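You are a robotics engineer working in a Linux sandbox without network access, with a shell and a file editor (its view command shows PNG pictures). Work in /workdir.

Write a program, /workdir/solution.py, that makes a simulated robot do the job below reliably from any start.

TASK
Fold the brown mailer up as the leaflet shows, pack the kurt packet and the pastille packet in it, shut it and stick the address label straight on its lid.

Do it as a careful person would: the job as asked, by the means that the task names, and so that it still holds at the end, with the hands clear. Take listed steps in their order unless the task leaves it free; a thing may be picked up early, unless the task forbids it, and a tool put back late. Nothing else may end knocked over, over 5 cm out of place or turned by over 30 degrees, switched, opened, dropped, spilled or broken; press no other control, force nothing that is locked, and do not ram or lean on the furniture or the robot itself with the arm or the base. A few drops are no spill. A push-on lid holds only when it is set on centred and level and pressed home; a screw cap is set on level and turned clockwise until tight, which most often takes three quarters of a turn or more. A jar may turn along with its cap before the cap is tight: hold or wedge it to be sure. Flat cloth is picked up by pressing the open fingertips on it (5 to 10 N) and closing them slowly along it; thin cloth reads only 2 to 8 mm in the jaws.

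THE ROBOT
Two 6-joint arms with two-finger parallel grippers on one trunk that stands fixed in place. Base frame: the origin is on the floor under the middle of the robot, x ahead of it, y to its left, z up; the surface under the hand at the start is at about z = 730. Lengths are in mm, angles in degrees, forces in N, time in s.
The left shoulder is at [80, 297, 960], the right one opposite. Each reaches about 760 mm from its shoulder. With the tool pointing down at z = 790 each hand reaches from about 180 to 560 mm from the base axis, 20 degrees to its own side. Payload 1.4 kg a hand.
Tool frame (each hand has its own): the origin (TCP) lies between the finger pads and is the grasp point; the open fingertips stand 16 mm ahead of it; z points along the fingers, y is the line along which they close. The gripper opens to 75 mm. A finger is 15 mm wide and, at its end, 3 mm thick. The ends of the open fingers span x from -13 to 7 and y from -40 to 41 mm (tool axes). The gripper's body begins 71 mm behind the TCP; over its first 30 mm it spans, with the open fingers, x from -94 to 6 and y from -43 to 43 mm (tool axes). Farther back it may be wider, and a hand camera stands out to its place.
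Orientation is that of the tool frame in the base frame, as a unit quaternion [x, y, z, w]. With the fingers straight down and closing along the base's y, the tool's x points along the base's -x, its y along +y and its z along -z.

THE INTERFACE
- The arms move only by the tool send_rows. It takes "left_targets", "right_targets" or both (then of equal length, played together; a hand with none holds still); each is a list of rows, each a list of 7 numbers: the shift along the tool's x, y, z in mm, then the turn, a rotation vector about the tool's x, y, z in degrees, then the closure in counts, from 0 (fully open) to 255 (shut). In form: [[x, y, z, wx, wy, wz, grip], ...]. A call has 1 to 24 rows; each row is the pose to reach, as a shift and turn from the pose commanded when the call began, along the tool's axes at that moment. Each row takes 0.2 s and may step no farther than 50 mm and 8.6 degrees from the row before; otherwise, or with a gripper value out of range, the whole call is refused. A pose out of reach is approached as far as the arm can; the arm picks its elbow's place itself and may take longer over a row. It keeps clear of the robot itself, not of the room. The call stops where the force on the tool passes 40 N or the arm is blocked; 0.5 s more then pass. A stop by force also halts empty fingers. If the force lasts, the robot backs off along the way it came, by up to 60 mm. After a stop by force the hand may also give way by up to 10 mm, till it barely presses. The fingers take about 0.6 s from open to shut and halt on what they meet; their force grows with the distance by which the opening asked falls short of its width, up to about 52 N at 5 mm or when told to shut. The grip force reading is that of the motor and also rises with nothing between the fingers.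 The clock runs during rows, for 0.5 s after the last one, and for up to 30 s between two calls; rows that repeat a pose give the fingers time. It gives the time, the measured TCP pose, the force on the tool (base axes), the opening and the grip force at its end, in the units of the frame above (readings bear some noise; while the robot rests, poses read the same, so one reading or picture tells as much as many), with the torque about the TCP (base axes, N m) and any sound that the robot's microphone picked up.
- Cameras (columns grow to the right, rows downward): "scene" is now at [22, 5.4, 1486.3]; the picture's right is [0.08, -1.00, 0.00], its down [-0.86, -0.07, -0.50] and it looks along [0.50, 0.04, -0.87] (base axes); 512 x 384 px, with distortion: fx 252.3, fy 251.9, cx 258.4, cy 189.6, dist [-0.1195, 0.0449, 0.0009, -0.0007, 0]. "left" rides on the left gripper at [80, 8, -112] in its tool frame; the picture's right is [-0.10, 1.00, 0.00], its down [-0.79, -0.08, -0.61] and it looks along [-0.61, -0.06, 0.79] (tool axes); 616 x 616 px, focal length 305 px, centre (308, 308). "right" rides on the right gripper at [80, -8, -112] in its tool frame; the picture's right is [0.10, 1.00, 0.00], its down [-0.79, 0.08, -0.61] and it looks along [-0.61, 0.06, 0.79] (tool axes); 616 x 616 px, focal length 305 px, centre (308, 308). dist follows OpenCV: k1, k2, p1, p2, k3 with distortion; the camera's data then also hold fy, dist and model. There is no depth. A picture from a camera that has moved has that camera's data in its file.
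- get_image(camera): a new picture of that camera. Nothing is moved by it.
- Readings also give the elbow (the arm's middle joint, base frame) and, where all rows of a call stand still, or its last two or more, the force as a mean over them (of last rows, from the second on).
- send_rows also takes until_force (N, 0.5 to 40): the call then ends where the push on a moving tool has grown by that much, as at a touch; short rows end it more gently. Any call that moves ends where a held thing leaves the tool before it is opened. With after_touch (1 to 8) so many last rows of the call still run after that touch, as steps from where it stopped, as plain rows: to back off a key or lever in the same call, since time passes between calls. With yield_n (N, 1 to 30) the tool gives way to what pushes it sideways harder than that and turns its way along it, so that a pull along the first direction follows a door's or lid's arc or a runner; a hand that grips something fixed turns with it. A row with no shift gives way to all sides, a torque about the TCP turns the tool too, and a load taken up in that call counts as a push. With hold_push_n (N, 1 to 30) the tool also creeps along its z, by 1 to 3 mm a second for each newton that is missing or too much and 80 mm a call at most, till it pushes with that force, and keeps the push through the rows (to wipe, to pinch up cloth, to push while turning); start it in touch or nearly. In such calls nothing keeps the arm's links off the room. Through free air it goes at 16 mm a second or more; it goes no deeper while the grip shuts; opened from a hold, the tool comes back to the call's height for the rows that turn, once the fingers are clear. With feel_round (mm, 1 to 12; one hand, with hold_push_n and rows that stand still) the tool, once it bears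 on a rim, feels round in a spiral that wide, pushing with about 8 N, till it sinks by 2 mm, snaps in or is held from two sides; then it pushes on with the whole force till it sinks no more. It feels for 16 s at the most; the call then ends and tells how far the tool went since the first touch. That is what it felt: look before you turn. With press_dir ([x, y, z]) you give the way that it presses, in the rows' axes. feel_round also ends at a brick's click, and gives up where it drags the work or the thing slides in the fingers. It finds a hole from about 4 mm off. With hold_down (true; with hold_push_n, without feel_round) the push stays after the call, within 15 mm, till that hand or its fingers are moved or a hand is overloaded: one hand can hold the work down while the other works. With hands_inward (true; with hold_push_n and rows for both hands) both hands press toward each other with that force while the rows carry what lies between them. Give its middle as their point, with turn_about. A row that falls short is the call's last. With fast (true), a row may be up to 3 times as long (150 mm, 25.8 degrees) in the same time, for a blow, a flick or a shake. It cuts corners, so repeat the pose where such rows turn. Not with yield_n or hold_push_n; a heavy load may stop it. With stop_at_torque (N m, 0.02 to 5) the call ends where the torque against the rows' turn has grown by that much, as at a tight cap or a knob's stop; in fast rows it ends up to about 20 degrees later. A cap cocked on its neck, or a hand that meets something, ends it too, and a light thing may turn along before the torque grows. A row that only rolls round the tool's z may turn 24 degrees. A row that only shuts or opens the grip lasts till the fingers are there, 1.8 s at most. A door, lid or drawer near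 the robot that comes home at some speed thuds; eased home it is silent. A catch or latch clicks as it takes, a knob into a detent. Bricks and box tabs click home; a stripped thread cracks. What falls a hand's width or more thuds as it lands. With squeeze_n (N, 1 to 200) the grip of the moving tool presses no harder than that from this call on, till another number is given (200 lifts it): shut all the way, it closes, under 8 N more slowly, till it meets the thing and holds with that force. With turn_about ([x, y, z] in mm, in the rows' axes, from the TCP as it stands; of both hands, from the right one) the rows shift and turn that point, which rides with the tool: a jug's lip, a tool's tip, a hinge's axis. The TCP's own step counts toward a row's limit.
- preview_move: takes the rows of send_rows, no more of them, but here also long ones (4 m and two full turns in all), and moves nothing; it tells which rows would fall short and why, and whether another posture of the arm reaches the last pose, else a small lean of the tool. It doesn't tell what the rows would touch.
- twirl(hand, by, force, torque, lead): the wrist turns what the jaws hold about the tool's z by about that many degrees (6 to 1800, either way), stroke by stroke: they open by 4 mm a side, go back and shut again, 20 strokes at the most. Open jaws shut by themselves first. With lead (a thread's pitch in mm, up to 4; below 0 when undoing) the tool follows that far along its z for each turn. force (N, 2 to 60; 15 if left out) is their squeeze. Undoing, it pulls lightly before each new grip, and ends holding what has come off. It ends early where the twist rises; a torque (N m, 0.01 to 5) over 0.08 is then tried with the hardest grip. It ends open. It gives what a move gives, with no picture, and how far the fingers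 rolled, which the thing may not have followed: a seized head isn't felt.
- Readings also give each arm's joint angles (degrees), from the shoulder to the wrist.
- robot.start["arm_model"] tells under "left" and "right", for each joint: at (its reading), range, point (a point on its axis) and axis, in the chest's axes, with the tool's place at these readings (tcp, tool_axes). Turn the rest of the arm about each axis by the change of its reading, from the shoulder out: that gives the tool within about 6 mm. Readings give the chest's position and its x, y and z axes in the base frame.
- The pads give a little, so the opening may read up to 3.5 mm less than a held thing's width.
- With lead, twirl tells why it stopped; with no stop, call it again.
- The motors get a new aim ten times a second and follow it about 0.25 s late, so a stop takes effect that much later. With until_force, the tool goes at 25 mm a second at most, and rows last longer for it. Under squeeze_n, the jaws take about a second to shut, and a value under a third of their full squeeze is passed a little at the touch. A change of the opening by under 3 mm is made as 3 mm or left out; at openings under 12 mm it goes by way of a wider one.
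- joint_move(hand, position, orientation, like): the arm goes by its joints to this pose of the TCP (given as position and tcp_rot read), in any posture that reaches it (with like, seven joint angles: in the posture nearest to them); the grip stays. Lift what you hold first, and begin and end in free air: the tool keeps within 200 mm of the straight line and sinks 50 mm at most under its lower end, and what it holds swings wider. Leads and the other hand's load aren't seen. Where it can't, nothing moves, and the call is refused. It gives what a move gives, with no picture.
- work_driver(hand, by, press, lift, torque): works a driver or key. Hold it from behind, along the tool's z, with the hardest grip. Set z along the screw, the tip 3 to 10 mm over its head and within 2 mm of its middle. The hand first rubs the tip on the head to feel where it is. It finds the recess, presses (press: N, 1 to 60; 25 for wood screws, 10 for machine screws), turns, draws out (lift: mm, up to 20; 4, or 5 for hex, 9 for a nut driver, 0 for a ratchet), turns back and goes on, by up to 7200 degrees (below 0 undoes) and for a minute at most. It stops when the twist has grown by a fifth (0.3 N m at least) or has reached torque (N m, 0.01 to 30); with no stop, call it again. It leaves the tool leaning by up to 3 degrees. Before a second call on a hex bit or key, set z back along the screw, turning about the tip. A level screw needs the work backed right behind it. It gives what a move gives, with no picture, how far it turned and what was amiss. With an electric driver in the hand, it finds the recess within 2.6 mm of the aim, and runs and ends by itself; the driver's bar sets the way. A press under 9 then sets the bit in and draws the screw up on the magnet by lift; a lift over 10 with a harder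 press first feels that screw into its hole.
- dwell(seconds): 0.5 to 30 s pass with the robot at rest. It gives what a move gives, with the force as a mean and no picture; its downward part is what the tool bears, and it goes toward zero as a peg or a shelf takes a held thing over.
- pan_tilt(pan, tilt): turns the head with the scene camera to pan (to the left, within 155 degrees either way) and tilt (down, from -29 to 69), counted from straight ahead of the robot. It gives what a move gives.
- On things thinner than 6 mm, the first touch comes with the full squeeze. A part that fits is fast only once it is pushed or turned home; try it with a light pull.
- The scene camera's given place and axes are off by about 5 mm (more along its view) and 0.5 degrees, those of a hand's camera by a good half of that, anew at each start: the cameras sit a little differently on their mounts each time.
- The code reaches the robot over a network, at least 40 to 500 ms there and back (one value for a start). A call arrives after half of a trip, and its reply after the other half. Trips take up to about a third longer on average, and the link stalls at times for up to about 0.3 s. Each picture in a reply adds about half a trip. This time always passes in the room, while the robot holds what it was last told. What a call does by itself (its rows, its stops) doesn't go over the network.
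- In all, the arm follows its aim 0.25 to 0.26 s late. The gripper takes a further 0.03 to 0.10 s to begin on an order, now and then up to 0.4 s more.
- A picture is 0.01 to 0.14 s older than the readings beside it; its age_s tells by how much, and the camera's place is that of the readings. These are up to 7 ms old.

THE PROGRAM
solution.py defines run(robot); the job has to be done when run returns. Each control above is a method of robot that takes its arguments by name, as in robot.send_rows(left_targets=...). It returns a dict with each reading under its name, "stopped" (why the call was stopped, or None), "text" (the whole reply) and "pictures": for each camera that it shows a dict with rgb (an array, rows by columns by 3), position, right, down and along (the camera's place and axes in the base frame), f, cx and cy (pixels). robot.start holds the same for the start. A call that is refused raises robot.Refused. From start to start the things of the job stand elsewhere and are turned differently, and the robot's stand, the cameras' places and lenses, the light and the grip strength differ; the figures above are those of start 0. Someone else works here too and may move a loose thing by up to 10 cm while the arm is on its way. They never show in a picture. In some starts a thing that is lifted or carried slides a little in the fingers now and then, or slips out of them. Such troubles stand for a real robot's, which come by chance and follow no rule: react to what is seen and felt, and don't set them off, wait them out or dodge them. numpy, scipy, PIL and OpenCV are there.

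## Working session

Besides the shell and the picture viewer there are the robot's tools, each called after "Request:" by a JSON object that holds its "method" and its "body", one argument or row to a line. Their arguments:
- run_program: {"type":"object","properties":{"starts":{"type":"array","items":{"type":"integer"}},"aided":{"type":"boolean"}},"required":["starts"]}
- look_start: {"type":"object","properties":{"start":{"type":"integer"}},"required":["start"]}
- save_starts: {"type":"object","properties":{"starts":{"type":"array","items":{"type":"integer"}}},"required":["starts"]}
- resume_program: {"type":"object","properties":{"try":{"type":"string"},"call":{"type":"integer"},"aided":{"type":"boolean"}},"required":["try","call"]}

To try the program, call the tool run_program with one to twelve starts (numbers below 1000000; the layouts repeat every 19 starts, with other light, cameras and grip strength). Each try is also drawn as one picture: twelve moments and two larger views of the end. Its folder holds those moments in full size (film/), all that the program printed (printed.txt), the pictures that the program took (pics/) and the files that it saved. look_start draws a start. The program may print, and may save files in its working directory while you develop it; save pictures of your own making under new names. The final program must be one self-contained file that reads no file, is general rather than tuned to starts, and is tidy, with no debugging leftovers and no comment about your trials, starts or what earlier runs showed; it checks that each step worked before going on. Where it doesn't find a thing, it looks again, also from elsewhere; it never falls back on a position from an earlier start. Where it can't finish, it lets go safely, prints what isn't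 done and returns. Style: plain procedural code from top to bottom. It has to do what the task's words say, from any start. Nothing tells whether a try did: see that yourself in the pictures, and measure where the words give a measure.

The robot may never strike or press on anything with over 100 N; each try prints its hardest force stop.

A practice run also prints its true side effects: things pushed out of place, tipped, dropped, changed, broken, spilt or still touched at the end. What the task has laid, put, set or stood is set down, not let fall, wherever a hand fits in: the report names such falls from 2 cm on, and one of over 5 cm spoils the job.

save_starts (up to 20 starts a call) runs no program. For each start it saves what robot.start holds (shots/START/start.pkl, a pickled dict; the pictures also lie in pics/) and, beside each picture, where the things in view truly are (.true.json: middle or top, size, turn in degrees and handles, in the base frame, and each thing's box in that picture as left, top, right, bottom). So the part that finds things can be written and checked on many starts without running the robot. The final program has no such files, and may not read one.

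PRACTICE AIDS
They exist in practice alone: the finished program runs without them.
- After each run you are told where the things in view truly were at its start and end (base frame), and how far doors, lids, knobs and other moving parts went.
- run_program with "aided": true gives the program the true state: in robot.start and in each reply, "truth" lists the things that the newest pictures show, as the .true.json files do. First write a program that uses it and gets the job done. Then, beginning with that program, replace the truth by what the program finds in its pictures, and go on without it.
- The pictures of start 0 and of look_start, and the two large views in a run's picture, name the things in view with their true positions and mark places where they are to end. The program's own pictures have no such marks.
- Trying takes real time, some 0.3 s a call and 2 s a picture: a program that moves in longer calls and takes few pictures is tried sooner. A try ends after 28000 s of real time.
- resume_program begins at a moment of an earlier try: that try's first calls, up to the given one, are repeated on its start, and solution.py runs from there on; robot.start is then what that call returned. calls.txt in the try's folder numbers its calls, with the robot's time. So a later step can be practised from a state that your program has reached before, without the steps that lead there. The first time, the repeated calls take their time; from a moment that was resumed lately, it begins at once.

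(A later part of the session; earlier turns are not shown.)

```bash
cd /workdir && wc -l src/*.py exp.py && cat exp.py && cat src/a_arm.py
```

```text
  389 src/a_arm.py
   84 src/b_model.py
  149 src/c_see.py
  136 src/d_calib.py
   78 src/dev.py
   96 src/e_things.py
  225 src/f_drag.py
  146 src/g_fold.py
   20 exp.py
 1323 total
P4={'x':4,'y':4,'yaw':2}
def chk(spread,**least):
    move({h:stay(h,hold=1) for h in SIDE});look({**P4,**spread});t=true_box()
    for n,v in least.items():
        if t[n.replace('_',' ')]<v: raise GiveUp('truth says '+n)
def s_back(): raise_back();chk({'back':12,'lid':12,'tuck':12},back=50)
def s_front(): raise_front();chk({'front':12,'back':4,'lid':4},front=50)
def s_carry(): carry_round();chk({'x':12,'y':12,'yaw':6,'front':6,'back':4,'lid':4,'tuck':4})
def side(h): crease_side(h);chk({h+' top':12,h+' inner':12,h+' outer':4})
def ears(h): fold_ears(h);chk({h+' front ear':15,h+' back ear':15,'front':5,'back':5,'lid':4})
STEPS=[('ready',get_ready),('back',s_back),('front',s_front),('carry',s_carry),('sideR',lambda:side('right')),('sideL',lambda:side('left')),('earsR',lambda:ears('right')),('earsL',lambda:ears('left'))]
def work():
    for k,(name,f) in enumerate(STEPS):
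        if k<getattr(S,'stage',0): continue
        S.trace=0 if k==0 else 4 if start_no()==41 else 99
        f();S.stage=k+1;checkpoint(name)
def run(robot):
    begin(robot);restore(robot)
    try: work()
    except GiveUp as e: say('GAVE UP',e)
"""Folds the brown mailer, packs the two packets, shuts it and sticks the label on its lid."""
from types import SimpleNamespace

import cv2
import numpy as np
from scipy.ndimage import map_coordinates
from scipy.optimize import least_squares
from scipy.spatial import cKDTree
from scipy.spatial.transform import Rotation as Rot

S = SimpleNamespace()  # what the program knows of the robot and the room
TABLE = 730.0
UP = np.array([0.0, 0.0, 1.0])


class GiveUp(Exception):
    """A step could not be done."""


# ---------------------------------------------------------------- geometry

def vec(*v):
    return np.array(v, float)


def unit(v):
    return np.asarray(v, float) / np.linalg.norm(v)


def sin(a):
    return np.sin(np.radians(a))


def cos(a):
    return np.cos(np.radians(a))


def wrap(a, period=360.0):
    return (a + period / 2) % period - period / 2


def rx(a):
    c, s = cos(a), sin(a)
    return np.array([[1, 0, 0], [0, c, -s], [0, s, c]])


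def ry(a):
    c, s = cos(a), sin(a)
    return np.array([[c, 0, s], [0, 1, 0], [-s, 0, c]])


def rz(a):
    c, s = cos(a), sin(a)
    return np.array([[c, -s, 0], [s, c, 0], [0, 0, 1]])


def turn(rotvec):
    return Rot.from_rotvec(np.array(rotvec, float), degrees=True).as_matrix()


def turn_of(R):
    return Rot.from_matrix(R).as_rotvec(degrees=True)


def pose(p, R):
    T = np.eye(4)
    T[:3, :3], T[:3, 3] = R, p
    return T


def inverse(T):
    return pose(-T[:3, :3].T @ T[:3, 3], T[:3, :3].T)


def apply(T, P):
    return np.asarray(P, float) @ T[:3, :3].T + T[:3, 3]


def nudge(x, pivot=(0, 0, 0)):
    """A small turn x[:3] about the pivot, then a shift x[3:]."""
    R = turn(x[:3])
    return pose(pivot - R @ pivot + x[3:6], R)


def tool(z, y):
    """The tool's axes with the fingers along z, closing as nearly along y as can be."""
    z = unit(z)
    y = unit(y - z * (z @ y))
    return np.column_stack([np.cross(y, z), y, z])


def robust_fit(residuals, x, scales, plain):
    """Gauss-Newton steps that discount misses beyond each scale in turn, but for the last few, plain, ones."""
    for scale in scales:
        r = residuals(x)
        J = np.column_stack([(residuals(x + d) - r) / 0.01 for d in 0.01 * np.eye(len(x))])
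        step = np.zeros(len(x))
        for _ in range(6):
            weight = 1 / (1 + ((r + J @ step) / scale) ** 2)
            weight[len(r) - plain:] = 1
            step = -np.linalg.solve((J.T * weight) @ J + 1e-9 * np.eye(len(x)), (J.T * weight) @ r)
        x = x + step
    return x


DOWN = tool([0, 0, -1], [0, 1, 0])


# ---------------------------------------------------------------- the arms

SIDE = {'left': 1.0, 'right': -1.0}
OTHER = {'left': 'right', 'right': 'left'}
Q_LOW, Q_HIGH = vec(-148, -88, 22, -88, 2, -118), vec(173, 118, 175, 88, 178, 118)
UPPER_ARM, FOREARM, ELBOW_SET, WRIST = 264.0, 245.0, 60.0, 74.0
HAND = vec(44.2, 0, 166.4)
PLAY = vec(0.35, 1.28, 1.02, 0.95, 0.95, 0.85)  # degrees by which friction holds a joint back
SAG = vec(0, 0.17, 0.22, 0, 0.15, 0)
STIFFNESS = vec(80, 80, 80, 10, 10, 10)  # N m per radian
FLEX = vec(0.08, 0.08, 0.08, 0.02, 0.02, 0.02)  # the gears give by this much more, unseen by the readings
DROOP = 0.00056  # degrees for each kg mm
TIP = vec(4.5, 0, 16)


def shoulder(h):
    return vec(60, 300 * SIDE[h], 960)


def chain(h, q):
    """The tool's pose as the robot reckons it, and a point on and the direction of each axis."""
    s = SIDE[h]
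    R1 = rz(-s * q[0])
    R2 = R1 @ ry(q[1])
    R3 = R2 @ ry(q[2])
    R4 = R3 @ ry(q[3])
    R5 = R4 @ rx(-s * (q[4] - 90))
    R6 = R5 @ rz(-s * q[5])
    P = np.cumsum([shoulder(h), R1[:, 0] * 20, R2[:, 2] * UPPER_ARM, R3 @ [-ELBOW_SET, 0, FOREARM],
                   R4[:, 2] * WRIST, np.zeros(3)], axis=0)
    axes = np.array([-s * UP, R1[:, 1], R1[:, 1], R1[:, 1], -s * R4[:, 0], -s * R5[:, 2]])
    return pose(P[5] + R6 @ HAND, R6), P, axes


def plain_joints(h, T):
    """The joint angles that give this pose by the robot's own reckoning."""
    s, R = SIDE[h], T[:3, :3]
    w = T[:3, 3] - R @ HAND - shoulder(h)
    heading = np.degrees(np.arctan2(w[1], w[0]))
    M = rz(-heading) @ R
    side = -np.degrees(np.arcsin(np.clip(M[1, 2], -1, 1)))
    pitch = np.degrees(np.arctan2(M[0, 2], M[2, 2])) % 360
    N = (ry(pitch) @ rx(side)).T @ M
    roll = np.degrees(np.arctan2(N[1, 0], N[0, 0]))
    r, z = np.hypot(w[0], w[1]) - 20 - WRIST * sin(pitch), w[2] - WRIST * cos(pitch)
    fore = np.hypot(FOREARM, ELBOW_SET)
    bend = np.arccos(np.clip((r * r + z * z - UPPER_ARM ** 2 - fore ** 2) / (2 * UPPER_ARM * fore), -1, 1))
    q2 = np.degrees(np.arctan2(r, z) - np.arctan2(fore * np.sin(bend), UPPER_ARM + fore * np.cos(bend)))
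    q3 = np.degrees(bend + np.arctan2(ELBOW_SET, FOREARM))
    return vec(-s * heading, q2, q3, pitch - q2 - q3, 90 - s * side, -s * roll)


def droop(q):
    """Degrees by which the arm's own weight bends its gears."""
    elbow = UPPER_ARM * sin(q[1])
    wrist = FOREARM * sin(q[1] + q[2]) - ELBOW_SET * cos(q[1] + q[2])
    beyond = 2.1 * wrist + 145 * sin(q[1] + q[2] + q[3])
    return DROOP * vec(0, 3.3 * elbow + beyond, beyond, 0, 0, 0)


def tool_pose(h, q, err=None):
    """Where the tool truly is at these readings; err holds the joints' and the mount's errors."""
    err = S.err[h] if err is None else err
    return nudge(err[6:12], shoulder(h)) @ chain(h, q + droop(q) + err[:6])[0]


def joints_for(h, p, R, point=TIP):
    """The readings at which that point of the tool truly is at p, with the axes R."""
    err = S.err[h]
    q = plain_joints(h, inverse(nudge(err[6:12], shoulder(h))) @ pose(p - R @ point, R)) - err[:6]
    return q - droop(q - droop(q))


def joint_margin(q):
    return min((q - Q_LOW).min(), (Q_HIGH - q).min())


def joints(h):
    return np.delete(np.array(S.last[h + '_joint angles'], float), 2)


def give(h, arm):
    """Degrees by which each motor has to lead so that the tool bears the wanted force."""
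    T, P, axes = chain(h, arm.aim + S.err[h][:6])
    return np.degrees(np.cross(axes, apply(T, arm.point) - P) @ arm.force / 1000 / STIFFNESS)


def true_joints(h):
    return joints(h) - FLEX * give(h, S.arm[h])


def where(h, point=None):
    return apply(tool_pose(h, true_joints(h)), S.arm[h].point if point is None else point)


def width(h):
    return S.last[h + '_gripper_width']


def counts(opening):
    return int(np.clip(round(255 * (1 - opening / 75)), 0, 255))


def balls(h, q, opening):
    """Balls (x, y, z, radius) that stand for the fingers (the first six), the hand and the forearm."""
    T, P, _ = chain(h, q + droop(q) + S.err[h][:6])
    y = opening / 2
    hand = [(x, s * (y + dy), z, r) for x, dy, z, r in ((4, 1, 13, 3), (-5, 3, -8, 11), (-16, 4, -35, 18)) for s in (1, -1)]
    hand += [(x, 25 * s, -82, 21) for x in (-15, -73) for s in (1, -1)]
    hand += [(-44, 0, -115, 35), (-44, 0, -165, 35), (20, 0, -118, 14), (50, 0, -118, 14), (80, 0, -116, 24)]
    hand = np.array(hand, float)
    arm = [P[4], P[3]] + [P[2] + (P[3] - P[2]) * t for t in (0, 0.25, 0.5, 0.75)]
    middles = apply(nudge(S.err[h][6:12], shoulder(h)), np.vstack([apply(T, hand[:, :3]), arm]))
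    return np.column_stack([middles, np.r_[hand[:, 3], [38] * len(arm)]])


def gap_to_block(B, low, high):
    return (np.linalg.norm(np.maximum(np.maximum(low - B[:, :3], B[:, :3] - high), 0), axis=1) - B[:, 3]).min()


def gap_between(A, B):
    return (np.linalg.norm(A[:, None, :3] - B[None, :, :3], axis=2) - A[:, None, 3] - B[None, :, 3]).min()


def room(h, p, R, opening=0.0, point=TIP, others=None):
    """Millimetres to spare in this pose: to the joints' ends, the robot's stand, the table, other balls."""
    q = joints_for(h, p, R, point)
    B = balls(h, q, opening)
    spare = [4 * (joint_margin(q) - 3), gap_to_block(B, vec(-300, -400, 805), vec(168, 400, 897)) - 20,
             2 * ((B[6:, 2] - B[6:, 3]).min() - TABLE - 8)]
    low = B[B[:, 2] - B[:, 3] < TABLE + 82]
    spare += list(on_map(S.clear, low) - low[:, 3])
    return min(spare if others is None else spare + [gap_between(B, others) - 15])


def lean(heading, angle, roll=0.0):
    """A tool whose top leans by angle toward heading; at roll 0 the camera is on that side too."""
    return rz(heading + 180) @ ry(-angle) @ rz(roll) @ DOWN


def take_readings_as_aim(h):
    arm = S.arm[h]
    arm.aim, arm.lead, arm.trim, arm.force = joints(h), np.zeros(6), np.zeros(6), np.zeros(3)
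    arm.sent = chain(h, arm.aim)[0]


def way(p, R, force=(0, 0, 0), opening=None, point=None, step=30.0, swing=6.0, hold=0):
    """A place for a point of the tool, the force to bear there, and mm and degrees a row."""
    return SimpleNamespace(p=np.array(p, float), R=R, force=np.array(force, float), opening=opening,
                           point=point, step=step, swing=swing, hold=hold)


def plan_rows(h, ways):
    """Aims that lead the soft joints by their friction and by the give under the force."""
    arm, rows = SimpleNamespace(**vars(S.arm[h])), []
    for w in ways:
        arm.point = arm.point if w.point is None else np.array(w.point, float)
        arm.opening = arm.opening if w.opening is None else w.opening
        T = tool_pose(h, arm.aim)
        p0, R0, force0 = apply(T, arm.point), T[:3, :3], arm.force
        swing = turn_of(R0.T @ w.R)
        n = max(1, int(np.ceil(max(np.linalg.norm(w.p - p0) / w.step, np.linalg.norm(swing) / w.swing) - 1e-3)))
        for t in np.minimum(np.arange(1, n + w.hold + 1) / n, 1):
            q = joints_for(h, p0 + (w.p - p0) * t, R0 @ turn(swing * t), arm.point)
            if joint_margin(q) < 0:
                say('beyond reach', h, w.p, q)
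            arm.lead = np.clip(arm.lead + 6 * (q - arm.aim), -PLAY, PLAY)
            arm.aim, arm.force = q, force0 + (w.force - force0) * t
            arm.sent = chain(h, np.clip(q + arm.lead + arm.trim - SAG + (1 + FLEX) * give(h, arm), Q_LOW, Q_HIGH))[0]
            rows.append(SimpleNamespace(**vars(arm)))
    return rows


def go(ways, **options):
    """Moves the hands named in ways together; False if the robot stopped on the way."""
    plans = {h: plan_rows(h, w if isinstance(w, list) else [w]) for h, w in ways.items()}
    longest = 3 if options.get('fast') else 1
    rows = [{h: S.arm[h] for h in plans}]
    for i in range(max(map(len, plans.values()))):
        before, after = rows[-1], {h: plan[min(i, len(plan) - 1)] for h, plan in plans.items()}
        steps = {h: inverse(before[h].sent) @ after[h].sent for h in plans}
        parts = max(max(np.linalg.norm(D[:3, 3]) / 49, np.linalg.norm(turn_of(D[:3, :3])) / 8.4) for D in steps.values())
        parts = max(1, int(np.ceil(parts / longest)))
        for t in np.arange(1, parts + 1) / parts:
            rows.append({h: SimpleNamespace(**vars(after[h])) for h in plans})
            for h, D in steps.items():
                rows[-1][h].sent = before[h].sent @ pose(D[:3, 3] * t, turn(turn_of(D[:3, :3]) * t))
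    for i in range(1, len(rows), 24):
        part, targets = rows[i:i + 24], {}
        for h in plans:
            steps = [inverse(S.arm[h].sent) @ row[h].sent for row in part]
            targets[h + '_targets'] = [D[:3, 3].tolist() + turn_of(D[:3, :3]).tolist() + [counts(row[h].opening)]
                                       for D, row in zip(steps, part)]
        heard(S.robot.send_rows(**targets, **options))
        S.arm.update(part[-1])
        if 'out of reach' in S.last['text']:
            raise GiveUp('short')
        if S.last['stopped']:
            for h in plans:
                take_readings_as_aim(h)
                S.unsure.add(h)
            return False
    return True


def stay(h, **changes):
    """A way that keeps the hand's present aim."""
    arm = S.arm[h]
    T = tool_pose(h, arm.aim)
    return way(apply(T, arm.point), T[:3, :3], **{'force': arm.force, **changes})


def route(h, p, R, opening=None, point=TIP, over=0.0):
    """Long rows through free air: up to the height over, across with each joint turning the short way, down to p."""
    T = tool_pose(h, S.arm[h].aim)
    start, end = (np.r_[v[:2], max(v[2], over)] for v in (apply(T, point), np.array(p, float)))
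    q0, q1 = joints_for(h, start, T[:3, :3], point), joints_for(h, end, R, point)
    swing = np.linalg.norm(turn_of(T[:3, :3].T @ R))
    n = 1 + int(np.ceil(max(np.linalg.norm(end - start) / 70, abs(q1 - q0).max() / 15, swing / 14)))
    ways = [way(start, T[:3, :3], point=point, step=45)] if over > apply(T, point)[2] + 1 else []
    for t in np.interp(np.arange(1, n + 1), [0, 1, n - 1, n], [0, 0.5, n - 1.5, n - 1]) / (n - 1) if n > 2 else (0.5, 1):
        ways.append(way(start + (end - start) * t, tool_pose(h, q0 + (q1 - q0) * t)[:3, :3], opening=opening, point=point,
                        step=120, swing=22))
    return ways + [way(p, R, step=35)]


def fly(routes):
    """Takes hands along routes; one of two waits for the other where they would come too close."""
    if len(routes) == 2:
        bodies = {h: [balls(h, arm.aim, arm.opening) for arm in [S.arm[h]] + plan_rows(h, routes[h])] for h in SIDE}

        def gap(choice):
            late, wait = choice
            A, B = bodies[late][:1] * wait + bodies[late], bodies[OTHER[late]]
            return min(30, *(gap_between(A[min(i, len(A) - 1)], B[min(i, len(B) - 1)]) for i in range(1, max(len(A), len(B))))) - wait / 2

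        late, wait = max(((h, wait) for wait in (0, 2, 4, 7, 11) for h in SIDE), key=gap)
        routes = {**routes, late: [stay(late)] * wait + routes[late]}
    if not go(routes, fast=True):
        raise GiveUp('an arm met something on its way')


def settle(*hands, within=1.2):
    """Corrects each joint by its reading till hands that touch nothing are at their aims."""
    for _ in range(3):
        off = [h for h in hands if np.linalg.norm(where(h) - stay(h).p) > within]
        for h in off:
            arm = S.arm[h]
            miss = arm.aim - joints(h)
            miss[abs(miss) < 0.14] = 0
            short = miss * arm.lead > 0.95 * abs(miss) * PLAY
            arm.trim = arm.trim + np.clip(miss, -1, 1) * short
            arm.lead = np.where(miss == 0, arm.lead, np.sign(miss) * PLAY)
        if off:
            go({h: stay(h, hold=1) for h in off})


def anchor(h):
    """After a stop, makes the robot's commanded pose known again; the hand must be in free air."""
    arm = S.arm[h]
    T = chain(h, arm.aim)[0]
    heard(S.robot.joint_move(hand=h, position=T[:3, 3].tolist(), orientation=Rot.from_matrix(T[:3, :3]).as_quat().tolist(),
                             like=np.insert(arm.aim, 2, 0).tolist()))
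    arm.sent, arm.lead, arm.trim = T, np.zeros(6), np.zeros(6)
    S.unsure.discard(h)


def heard(reply):
    S.last = reply
    note(reply)


def begin(robot):
    S.robot, S.last, S.unsure = robot, robot.start, set()
    S.err = {'left': np.zeros(18), 'right': np.zeros(18), 'scene': np.zeros(6)}
    S.mount = {h: inverse(pose(S.last[h + '_position'], Rot.from_quat(S.last[h + '_tcp_rot']).as_matrix()))
               @ given_pose(S.last['pictures'][h]) for h in SIDE if 'pictures' in S.last and h in S.last['pictures']}
    S.arm = {h: SimpleNamespace(point=TIP, opening=75.0) for h in SIDE}
    for h in SIDE:
        take_readings_as_aim(h)
```

```bash
cd /workdir && cat src/b_model.py src/g_fold.py src/dev.py
```

```text
# ---------------------------------------------------------------- the mailer's shape
# Its own axes: x to its right, y from the front wall to the lid, origin under the base's middle.

def arc(x, y, radius, start, end, n):
    return [(x + radius * cos(a), y + radius * sin(a)) for a in np.linspace(start, end, n)]


def blank_panels():
    """For each panel: its parent, a point of its crease, the way it points and its outline when flat."""
    panels = {
        'base': (None, (0, 0), (0, 0), [(-98, -64), (98, -64), (98, 64), (-98, 64)]),
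        'front': ('base', (0, -64), (0, -1),
                  [(-95, -64), (-95, -126.3)] + arc(0, -126.3, 11, 180, 0, 5) + [(95, -126.3), (95, -64)]),
        'back': ('base', (0, 64), (0, 1), [(-95, 64), (95, 64), (95, 127), (-95, 127)]),
        'lid': ('back', (0, 127), (0, 1), [(-87, 127), (87, 127), (87, 251.6), (-87, 251.6)]),
        'tuck': ('lid', (0, 251.6), (0, 1),
                 [(-83.3, 251.6), (83.3, 251.6)] + arc(61.3, 286, 22, 0, 90, 4) + arc(-61.3, 286, 22, 90, 180, 4))}
    ear = [(95, 66.5), (152, 67.5), (155.3, 70.5), (155.3, 109), (132, 122.5), (95, 125)]
    wing = [(87, 129), (97, 131), (105, 134.5), (113, 140), (122, 149), (131, 163), (141.3, 181), (141.3, 225.5), (87, 245)]
    inner = [(168.2, -61), (229.3, -58.5), (229.3, -44), (231.5, -43), (231.5, -24.5), (229.3, -23.5)]
    inner += [(x, -y) for x, y in reversed(inner)]
    for side, s in ACROSS.items():
        for name, parent, crease, outline in (
                ('front ear', 'front', 95, [(x, -y) for x, y in ear]), ('back ear', 'back', 95, ear),
                ('wing', 'lid', 87, wing),
                ('outer', 'base', 98.2, [(98.2, -65.3), (161.2, -65.3), (161.2, 65.3), (98.2, 65.3)]),
                ('top', side + ' outer', 161.2, [(161.2, -61.5), (168.2, -61.5), (168.2, 61.5), (161.2, 61.5)]),
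                ('inner', side + ' top', 168.2, inner)):
            panels[side + ' ' + name] = (parent, (s * crease, 0), (s, 0), [(s * x, y) for x, y in outline])
    return {name: SimpleNamespace(parent=parent, crease=vec(*crease, CARD / 2), out=vec(*out, 0), outline=np.array(outline, float))
            for name, (parent, crease, out, outline) in panels.items()}


ACROSS = {'left': -1.0, 'right': 1.0}
CARD = 3.0
PANELS = blank_panels()
PLACE = ('x', 'y', 'yaw')


def frames(box):
    """For each panel, the pose that takes its flat points to where they are in the room."""
    poses = {'base': pose([box['x'], box['y'], TABLE], rz(box['yaw']))}
    for name, panel in PANELS.items():
        if panel.parent:
            R = ry(-panel.out[0] * box[name]) if panel.out[0] else rx(panel.out[1] * box[name])
            poses[name] = poses[panel.parent] @ pose(panel.crease - R @ panel.crease, R)
    return poses


def on_panel(name, p, **angles):
    return apply(frames({**S.box, **angles})[name], p)


def at(x, y, z):
    return on_panel('base', (x, y, z))


def along(x, y, z):
    return rz(S.box['yaw']) @ vec(x, y, z)


def outline_points():
    """Points along each panel's outline: the panel's number, the point, the outline's direction."""
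    rows = []
    for k, panel in enumerate(PANELS.values()):
        for a, b in zip(panel.outline, np.roll(panel.outline, -1, 0)):
            length = np.linalg.norm(b - a)
            if length > 6:
                rows += [(k, *(a + (b - a) * t / length), *((b - a) / length))
                         for t in np.linspace(3, length - 3, max(1, int(length / 5)))]
    rows = np.array(rows)
    return rows[:, 0].astype(int), np.insert(rows[:, 1:3], 2, 0, axis=1), np.insert(rows[:, 3:5], 2, 0, axis=1)


EDGE_PANEL, EDGE_POINT, EDGE_WAY = outline_points()
SLABS = [np.array([np.insert(p.outline, 2, z, axis=1) for z in (0, CARD)]) for p in PANELS.values()]


def placed(box, panel, P):
    """Flat points, each with its panel's number, taken to the room."""
    T = np.array(list(frames(box).values()))[panel]
    return np.einsum('nij,nj->ni', T[:, :3, :3], P) + T[:, :3, 3]



# ---------------------------------------------------------------- creasing

def pin(p, R, load=10):
    """Holds the mailer down with shut fingertips."""
    p = touching(p, R)
    return [way(p + 10 * UP, R), way(p + 3 * UP, R), way(p, R, -load / 2 * UP), way(p, R, -load * UP, hold=1)]


def unpin(h, rise=15):
    at_rest = stay(h, force=(0, 0, 0))
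    return [stay(h, force=S.arm[h].force / 2), at_rest, way(at_rest.p + 12 * UP, at_rest.R), way(at_rest.p + rise * UP, at_rest.R, step=45)]


def outward(name):
    return along(*PANELS[name].out)


def finger(R, out, opening):
    """The inner corner of the end of the finger on that side."""
    return vec(4.5, np.sign(R[:, 1] @ out) * opening / 2, 16)


def bent(name, angle):
    """An inner wall shares its bend with the narrow top strip."""
    return {name: angle / 2, PANELS[name].parent: angle / 2} if name.endswith('inner') else {name: angle}


def swung(name, edge, angle, reach=1.0, under=0.0):
    """A point of a panel, a share of the way from its crease to the given edge, with the panel at this angle."""
    panel, edge = PANELS[name], vec(*edge, CARD / 2)
    p = edge - panel.out * ((edge - panel.crease) @ panel.out) * (1 - reach) - under * UP
    return on_panel(name, p, **bent(name, angle))


def lift_edge(h, name, edge, held, holding, top=60):
    """Presses a finger against a flat panel's edge and raises it by friction, while the other hand holds against it."""
    out, other = outward(name), OTHER[h]
    R, start = slanted(out, 12), swung(name, edge, 0, under=1)
    fly({h: route(h, start + 9 * out + 22 * UP, R, opening=45, point=finger(R, out, 45), over=TABLE + 100),
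         other: route(other, held + 24 * UP, holding, opening=0, over=TABLE + 100)})
    acting = [way(start + 9 * out + z * UP, R) for z in (10, 4)] + [way(start + 9 * out, R, -2.5 * UP, hold=1)]
    acting += [way(start + gap * out, R, -2.5 * UP - push * out) for gap, push in ((5, 2.5), (1, 4.5), (0, 7), (0, 7))]
    for a in np.r_[0, 5, 12, np.linspace(20, top, 5), top]:
        radial, square = cos(a) * out + sin(a) * UP, cos(a) * UP - sin(a) * out
        acting.append(way(swung(name, edge, a, under=0.5), R, -5.5 * radial + min(1.5, a / 15) * square))
    acting += [way(swung(name, edge, top * 0.75), R, -2 * (out + UP)), way(swung(name, edge, top / 2), R),
               way(swung(name, edge, top / 2, 1.4), R)]
    against = pin(held, holding)
    against += [way(against[-1].p, holding, against[-1].force + max(0, -w.force @ out - 1.5) * out) for w in acting[4:]]
    move({h: acting, other: against})
    S.box.update(bent(name, set_angle(top, name)))


def set_angle(most, name=''):
    """Where a crease comes to rest after it has been bent so far."""
    return 0.6 * (most - (28 if name.endswith('inner') else 14))


def push_over(name, edge, tools, start, end, force, reach=0.78):
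    """Ways for shut fingertips that bend a panel from start to end and let it spring back; the tool goes from one to the other."""
    def tool_at(a):
        return tools[0] @ turn(turn_of(tools[0].T @ tools[-1]) * np.clip((a - start) / (end - start), 0, 1))

    ways = []
    for a in np.linspace(start, end, int((end - start) / 10) + 2):
        p, square = swung(name, edge, a, reach, 4), frames({**S.box, **bent(name, a)})[name][:3, 2]
        ways.append(way(p, tool_at(a), square * force * a / end))
    ways.append(way(p, tools[-1], square * force * 1.4, hold=1))
    return ways + [way(swung(name, edge, a, reach, 4), tool_at(a)) for a in np.linspace(end, set_angle(end, name) - 12, 5)[1:]]


def sweep(h, name, edge, end, force):
    """Gets under a raised panel with shut fingertips and bends it over."""
    out = outward(name)
    R = slanted(out, 25)
    ways = [way(swung(name, edge, 0, 1.3) + 22 * UP, R, opening=0, point=TIP, hold=1), way(swung(name, edge, 0, 1.15) + 10 * UP, R)]
    ways += [way(swung(name, edge, 0, 0.92) + 10 * UP, R)] + push_over(name, edge, (R, slanted(out, 45)), 25, end, force)
    move({h: ways + [way(ways[-1].p + 12 * out + 25 * UP, ways[-1].R), way(ways[-1].p + 12 * out + 65 * UP, R)]})
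    S.box.update(bent(name, set_angle(end, name)))


def raise_back():
    front, back = outward('front'), outward('back')
    lift_edge('left', 'tuck', (0, 308), at(0, 216, CARD), slanted(front, 45, 12))
    move({'right': unpin('right')})
    R, holding = slanted(back, 52, 20), slanted(front, 40, 12)
    fly({'left': route('left', at(0, 330, 25), R, opening=0), 'right': route('right', at(0, 20, 26), holding)})
    ways = [way(at(0, 320, 14), R), way(at(0, 315, 8), R, hold=1), way(at(0, 295, 7), R)]
    for s, a, b in ((228, 3, 2), (222, 9, 6), (215, 16, 11), (210, 23, 16), (205, 30, 21), (200, 37, 25), (170, 42, 22), (140, 47, 18), (110, 52, 14), (80, 57, 9)):
        ways.append(way(on_panel('lid', (0, 64 + s, -2), back=a, lid=b), R, step=50))
    ways += push_over('back', (0, 127), [R], 62, 135, 4)
    move({'left': ways + [way(at(0, 170, 70), R), way(at(0, 230, 130), R)], 'right': pin(at(0, 20, CARD), holding)})
    move({'right': unpin('right')})
    S.box.update(back=73, lid=0)


def raise_front():
    fly({'left': route('left', at(0, 230, 290), slanted(outward('back'), 25))})
    fly({'right': route('right', at(30, -140, 90), slanted(outward('front'), 12)), 'left': route('left', at(0, 10, 290), slanted(outward('back'), 15))})
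    lift_edge('right', 'front', (35, -126.3), at(0, 18, CARD), slanted(outward('back'), 6))
    sweep('right', 'front', (35, -126.3), 133, 4)
    move({'left': unpin('left', 90)})


def carry_round():
    """Takes the mailer by its front wall and slides it round till its sides point to the two arms."""
    def grip(place):
        box = {**S.box, **dict(zip(PLACE, place)), 'front': 85}
        return apply(frames(box)['front'], (-35, -104, CARD / 2)), rz(place[2]) @ ry(-8) @ DOWN

    p, R = grip(place_of(S.box))
    fly({'right': rest('right'), 'left': route('left', p + 45 * UP, R, opening=45)})
    move({'left': [way(p + 15 * UP, R), way(p, R, hold=1), way(p, R, opening=0, hold=3)]})
    path = best_path(outline(S.box), place_of(S.box), S.second_place)
    ways = [way(*grip([np.interp(t, np.linspace(0, 1, len(path)), c) for c in path.T]), step=45, swing=8.3) for t in eased(abs(path[-1, 2] - path[0, 2]), 6)]
    p, R = grip(S.second_place)
    move({'left': ways + [way(p, R, hold=2), way(p, R, opening=45, hold=2), way(p + 70 * UP, R, hold=1)]})
    S.box.update(zip(PLACE, S.second_place))


def crease_side(h):
    """Bends a side flap's inner wall over while the outer wall is held flat."""
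    s, name = ACROSS[h], h + ' inner'
    lift_edge(h, name, (s * 229.3, 0), at(s * 120, -30, CARD), slanted(-outward(name), 48, 22), top=70)
    sweep(h, name, (s * 229.3, 0), 145, 2)
    move({OTHER[h]: unpin(OTHER[h], 80)})


def fold_ears(h):
    s, other, out = ACROSS[h], OTHER[h], outward(h + ' outer')
    held, holding = at(-s * 45, -15, CARD), slanted(-out, 25, 18)
    for wall, y, R in (('front', -1, slanted(out, 30, 8)), ('back', 1, slanted(out, 35, 25))):
        name, edge = '%s %s ear' % (h, wall), (s * 155.3, y * 102)
        start = swung(name, edge, -22, 0.85, 4)
        routes = {h: route(h, start + 20 * UP, R, opening=0, over=TABLE + 100)}
        if wall == 'front':
            routes[other] = route(other, held + 24 * UP, holding, opening=0, over=TABLE + 100)
        fly(routes)
        S.box[wall] += 6
        ways = [way(start, R, hold=1), way(swung(name, edge, -8, 0.85, 4), R)] + push_over(name, edge, [R], 5, 140, 1.3)
        ways = {h: ways + [way(ways[-1].p + 55 * UP + 15 * out, R)]}
        move({**ways, other: pin(held, holding, 8)} if wall == 'front' else ways)
        S.box.update({name: 74, wall: S.box[wall] - 6})
    move({other: unpin(other, 90)})

# ---- development helpers
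import os,re,pickle,time
np.set_printoptions(precision=1,suppress=True,linewidth=220)
def say(*a):
    open('log.txt','a').write(' '.join(str(x) for x in a)+'\n')
def note(r):
    extra=[l for l in r['text'].split('\n') if l.strip() and not l.startswith(('time_s','left_','right_','chest','head','stops so','left joints allow','right joints allow'))]
    if extra: say('  TEXT',r['time_s'],[e[:230] for e in extra])
    if 'truth' in r: S.truth=r['truth']
def start_no():
    m=re.search(r'start(\d+)',os.getcwd());return int(m.group(1)) if m else None
def truth(): return {t['name'].replace('brown mailer ',''):t for t in getattr(S,'truth',None) or S.robot.start.get('truth',[])}
def snap(c):
    r=S.robot.get_image(camera=c)
    if 'truth' in r: S.truth=r['truth']
    return r['pictures'][c]
def M(*p): return apply(S.M,p)
def Md(*d): return S.M[:3,:3]@np.array(d,float)
def true_frame():
    m=truth()['brown mailer'];S.M=pose([m['centre'][0],m['centre'][1],730],rz(m['yaw']))
SHORT={'front wall':'F','back wall':'B','lid':'lid','tuck flap':'tuck'}
for _s in('left','right'):
    for _a,_b in(('front ear','fe'),('back ear','be'),('outer wall','o'),('wall top','t'),('inner wall','i'),('lid wing','w')): SHORT[_s+' '+_a]=_b+_s[0].upper()
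def angles(): return {SHORT.get(k,k):round(v['now']) for k,v in truth().items() if abs(v.get('now',0))>1}
def rep(h,tag=''):
    m=truth().get('brown mailer',{})
    say(tag,h[0],'t',S.last['time_s'],'at',apply(inverse(S.M),where(h)),'dq',true_joints(h)-S.arm[h].aim,'F',S.M[:3,:3].T@S.last[h+'_ft_force'],'w',width(h),m.get('centre'),m.get('yaw'),m.get('tilt'),str(angles()).replace("'",''))
def checkpoint(name):
    d={k:v for k,v in vars(S).items() if k not in('robot','views')}
    pickle.dump(d,open(f'/workdir/ck/{start_no()}_{S.last["time_s"]:.1f}.pkl','wb'));say('CHECKPOINT',name,S.last['time_s'])
def restore(robot):
    import glob
    t=robot.start['time_s']
    if t<0.5: return False
    fs=glob.glob(f'/workdir/ck/{start_no()}_*.pkl');f=min(fs,key=lambda f:(round(abs(float(f.rsplit('_',1)[1][:-4])-t),1),-os.path.getmtime(f)))
    vars(S).update(pickle.load(open(f,'rb')));S.robot=robot;say('RESTORED',f,t);return True
LONG={'front wall':'front','back wall':'back','lid':'lid','tuck flap':'tuck'}
for _s in('left','right'):
    for _a,_b in(('front ear','front ear'),('back ear','back ear'),('outer wall','outer'),('wall top','top'),('inner wall','inner'),('lid wing','wing')): LONG[_s+' '+_a]=_s+' '+_b
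def true_box():
    t=truth();b=dict(getattr(S,'box',None) or flat_blank(0,0,0));m=t.get('brown mailer')
    if m: b.update(x=m['centre'][0],y=m['centre'][1],yaw=m['yaw'])
    b.update({LONG[k]:v['now'] for k,v in t.items() if k in LONG});return b
def draw_fit(view,box,camera=None,size=400):
    camera=camera_pose(view) if camera is None else camera;im=view.rgb.copy();k=3 if view.name=='scene' else 1
    if hasattr(view,'kind'): im[view.kind==0]=im[view.kind==0]//2+[0,0,70]
    e=find_edges(view,camera,box,3) if hasattr(view,'kind') else None
    im=cv2.resize(im,None,fx=k,fy=k,interpolation=cv2.INTER_CUBIC)
    for T,slab in zip(frames(box).values(),SLABS): cv2.polylines(im,[np.rint(((pixels(view,camera,apply(T,slab.mean(0)))+.5)*k-.5).clip(-4000,4000)).astype(np.int32)],True,(255,255,0),1)
    if e:
        for p in e.uv: cv2.circle(im,tuple(np.rint((p+.5)*k-.5).astype(int).tolist()),2,(0,255,0),-1)
    if k==3:
        u,v=((pixels(view,camera,vec(box['x']+30,box['y'],760)))*3).astype(int);u=np.clip(u,308,1228);v=np.clip(v,308,844);im=im[v-308:v+308,u-308:u+308]
    else: im=im[::-1,::-1]
    return cv2.resize(im,(size,size),interpolation=cv2.INTER_AREA)
def sheet(ims,path,cols=4):
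    ims=list(ims)+[ims[0]*0]*(-len(ims)%cols);cv2.imwrite(path,np.vstack([np.hstack(ims[i:i+cols]) for i in range(0,len(ims),cols)])[...,::-1])
def seen(views,spread,doubt,share):
    t=true_box();S.nlook=getattr(S,'nlook',0)+1
    say('  LOOK',S.nlook,'t%.0f'%S.last['time_s'],'share %.2f'%share,' '.join('%s %.0f±%.1f(%.0f)'%(n,S.box[n],doubt[n],t[n]) for n in spread))
    sheet([draw_fit(v,S.box) for v in views],'look%02d.jpg'%S.nlook,len(views))
    pickle.dump(([SimpleNamespace(**{k:x for k,x in vars(v).items() if k not in('red','light','kind')}) for v in views],S.err,S.mount,S.box,t,spread),open('look%02d.pkl'%S.nlook,'wb'))
_move=move
def rel(h): return apply(inverse(frames(S.box)['base']),where(h))
def brief(tag=''):
    m=truth().get('brown mailer',{});B=inverse(frames(S.box)['base'])
    if getattr(S,'slip',0) and m:
        TB=inverse(frames(true_box())['base']);say('    ',tag,*['%s on%s off%s F%s'%(h[0],apply(TB,where(h)).round().astype(int),(where(h)-stay(h).p).round().astype(int),np.round(S.last[h+'_ft_force']).astype(int)) for h in S.moved],m['centre'],m['yaw']);return
    say('   ',tag,'t%.1f'%S.last['time_s'],*['%s aim%s off%s w%.0f'%(h[0],apply(B,stay(h).p).round().astype(int),(B[:3,:3]@(where(h)-stay(h).p)).round().astype(int),width(h)) for h in S.moved],'box',[round(v) for v in m.get('centre',[0,0,0])],m.get('yaw'),str(angles()).replace("'",'').replace(': ',''))
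def move(ways,**o):
    k=getattr(S,'trace',0);S.moved=list(ways)
    if not k or o.get('until_force'): return _move(ways,**o)
    ways={h:[SimpleNamespace(**{**vars(w),'hold':0}) for w in(W if isinstance(W,list) else[W]) for _ in range(w.hold+1)] for h,W in ways.items()}
    for i in range(0,max(map(len,ways.values())),k):
        try: _move({h:W[i:i+k] for h,W in ways.items() if W[i:i+k]},**o)
        finally: brief('row%d'%(i+k))
def get_picture(name): return snap(name)
```

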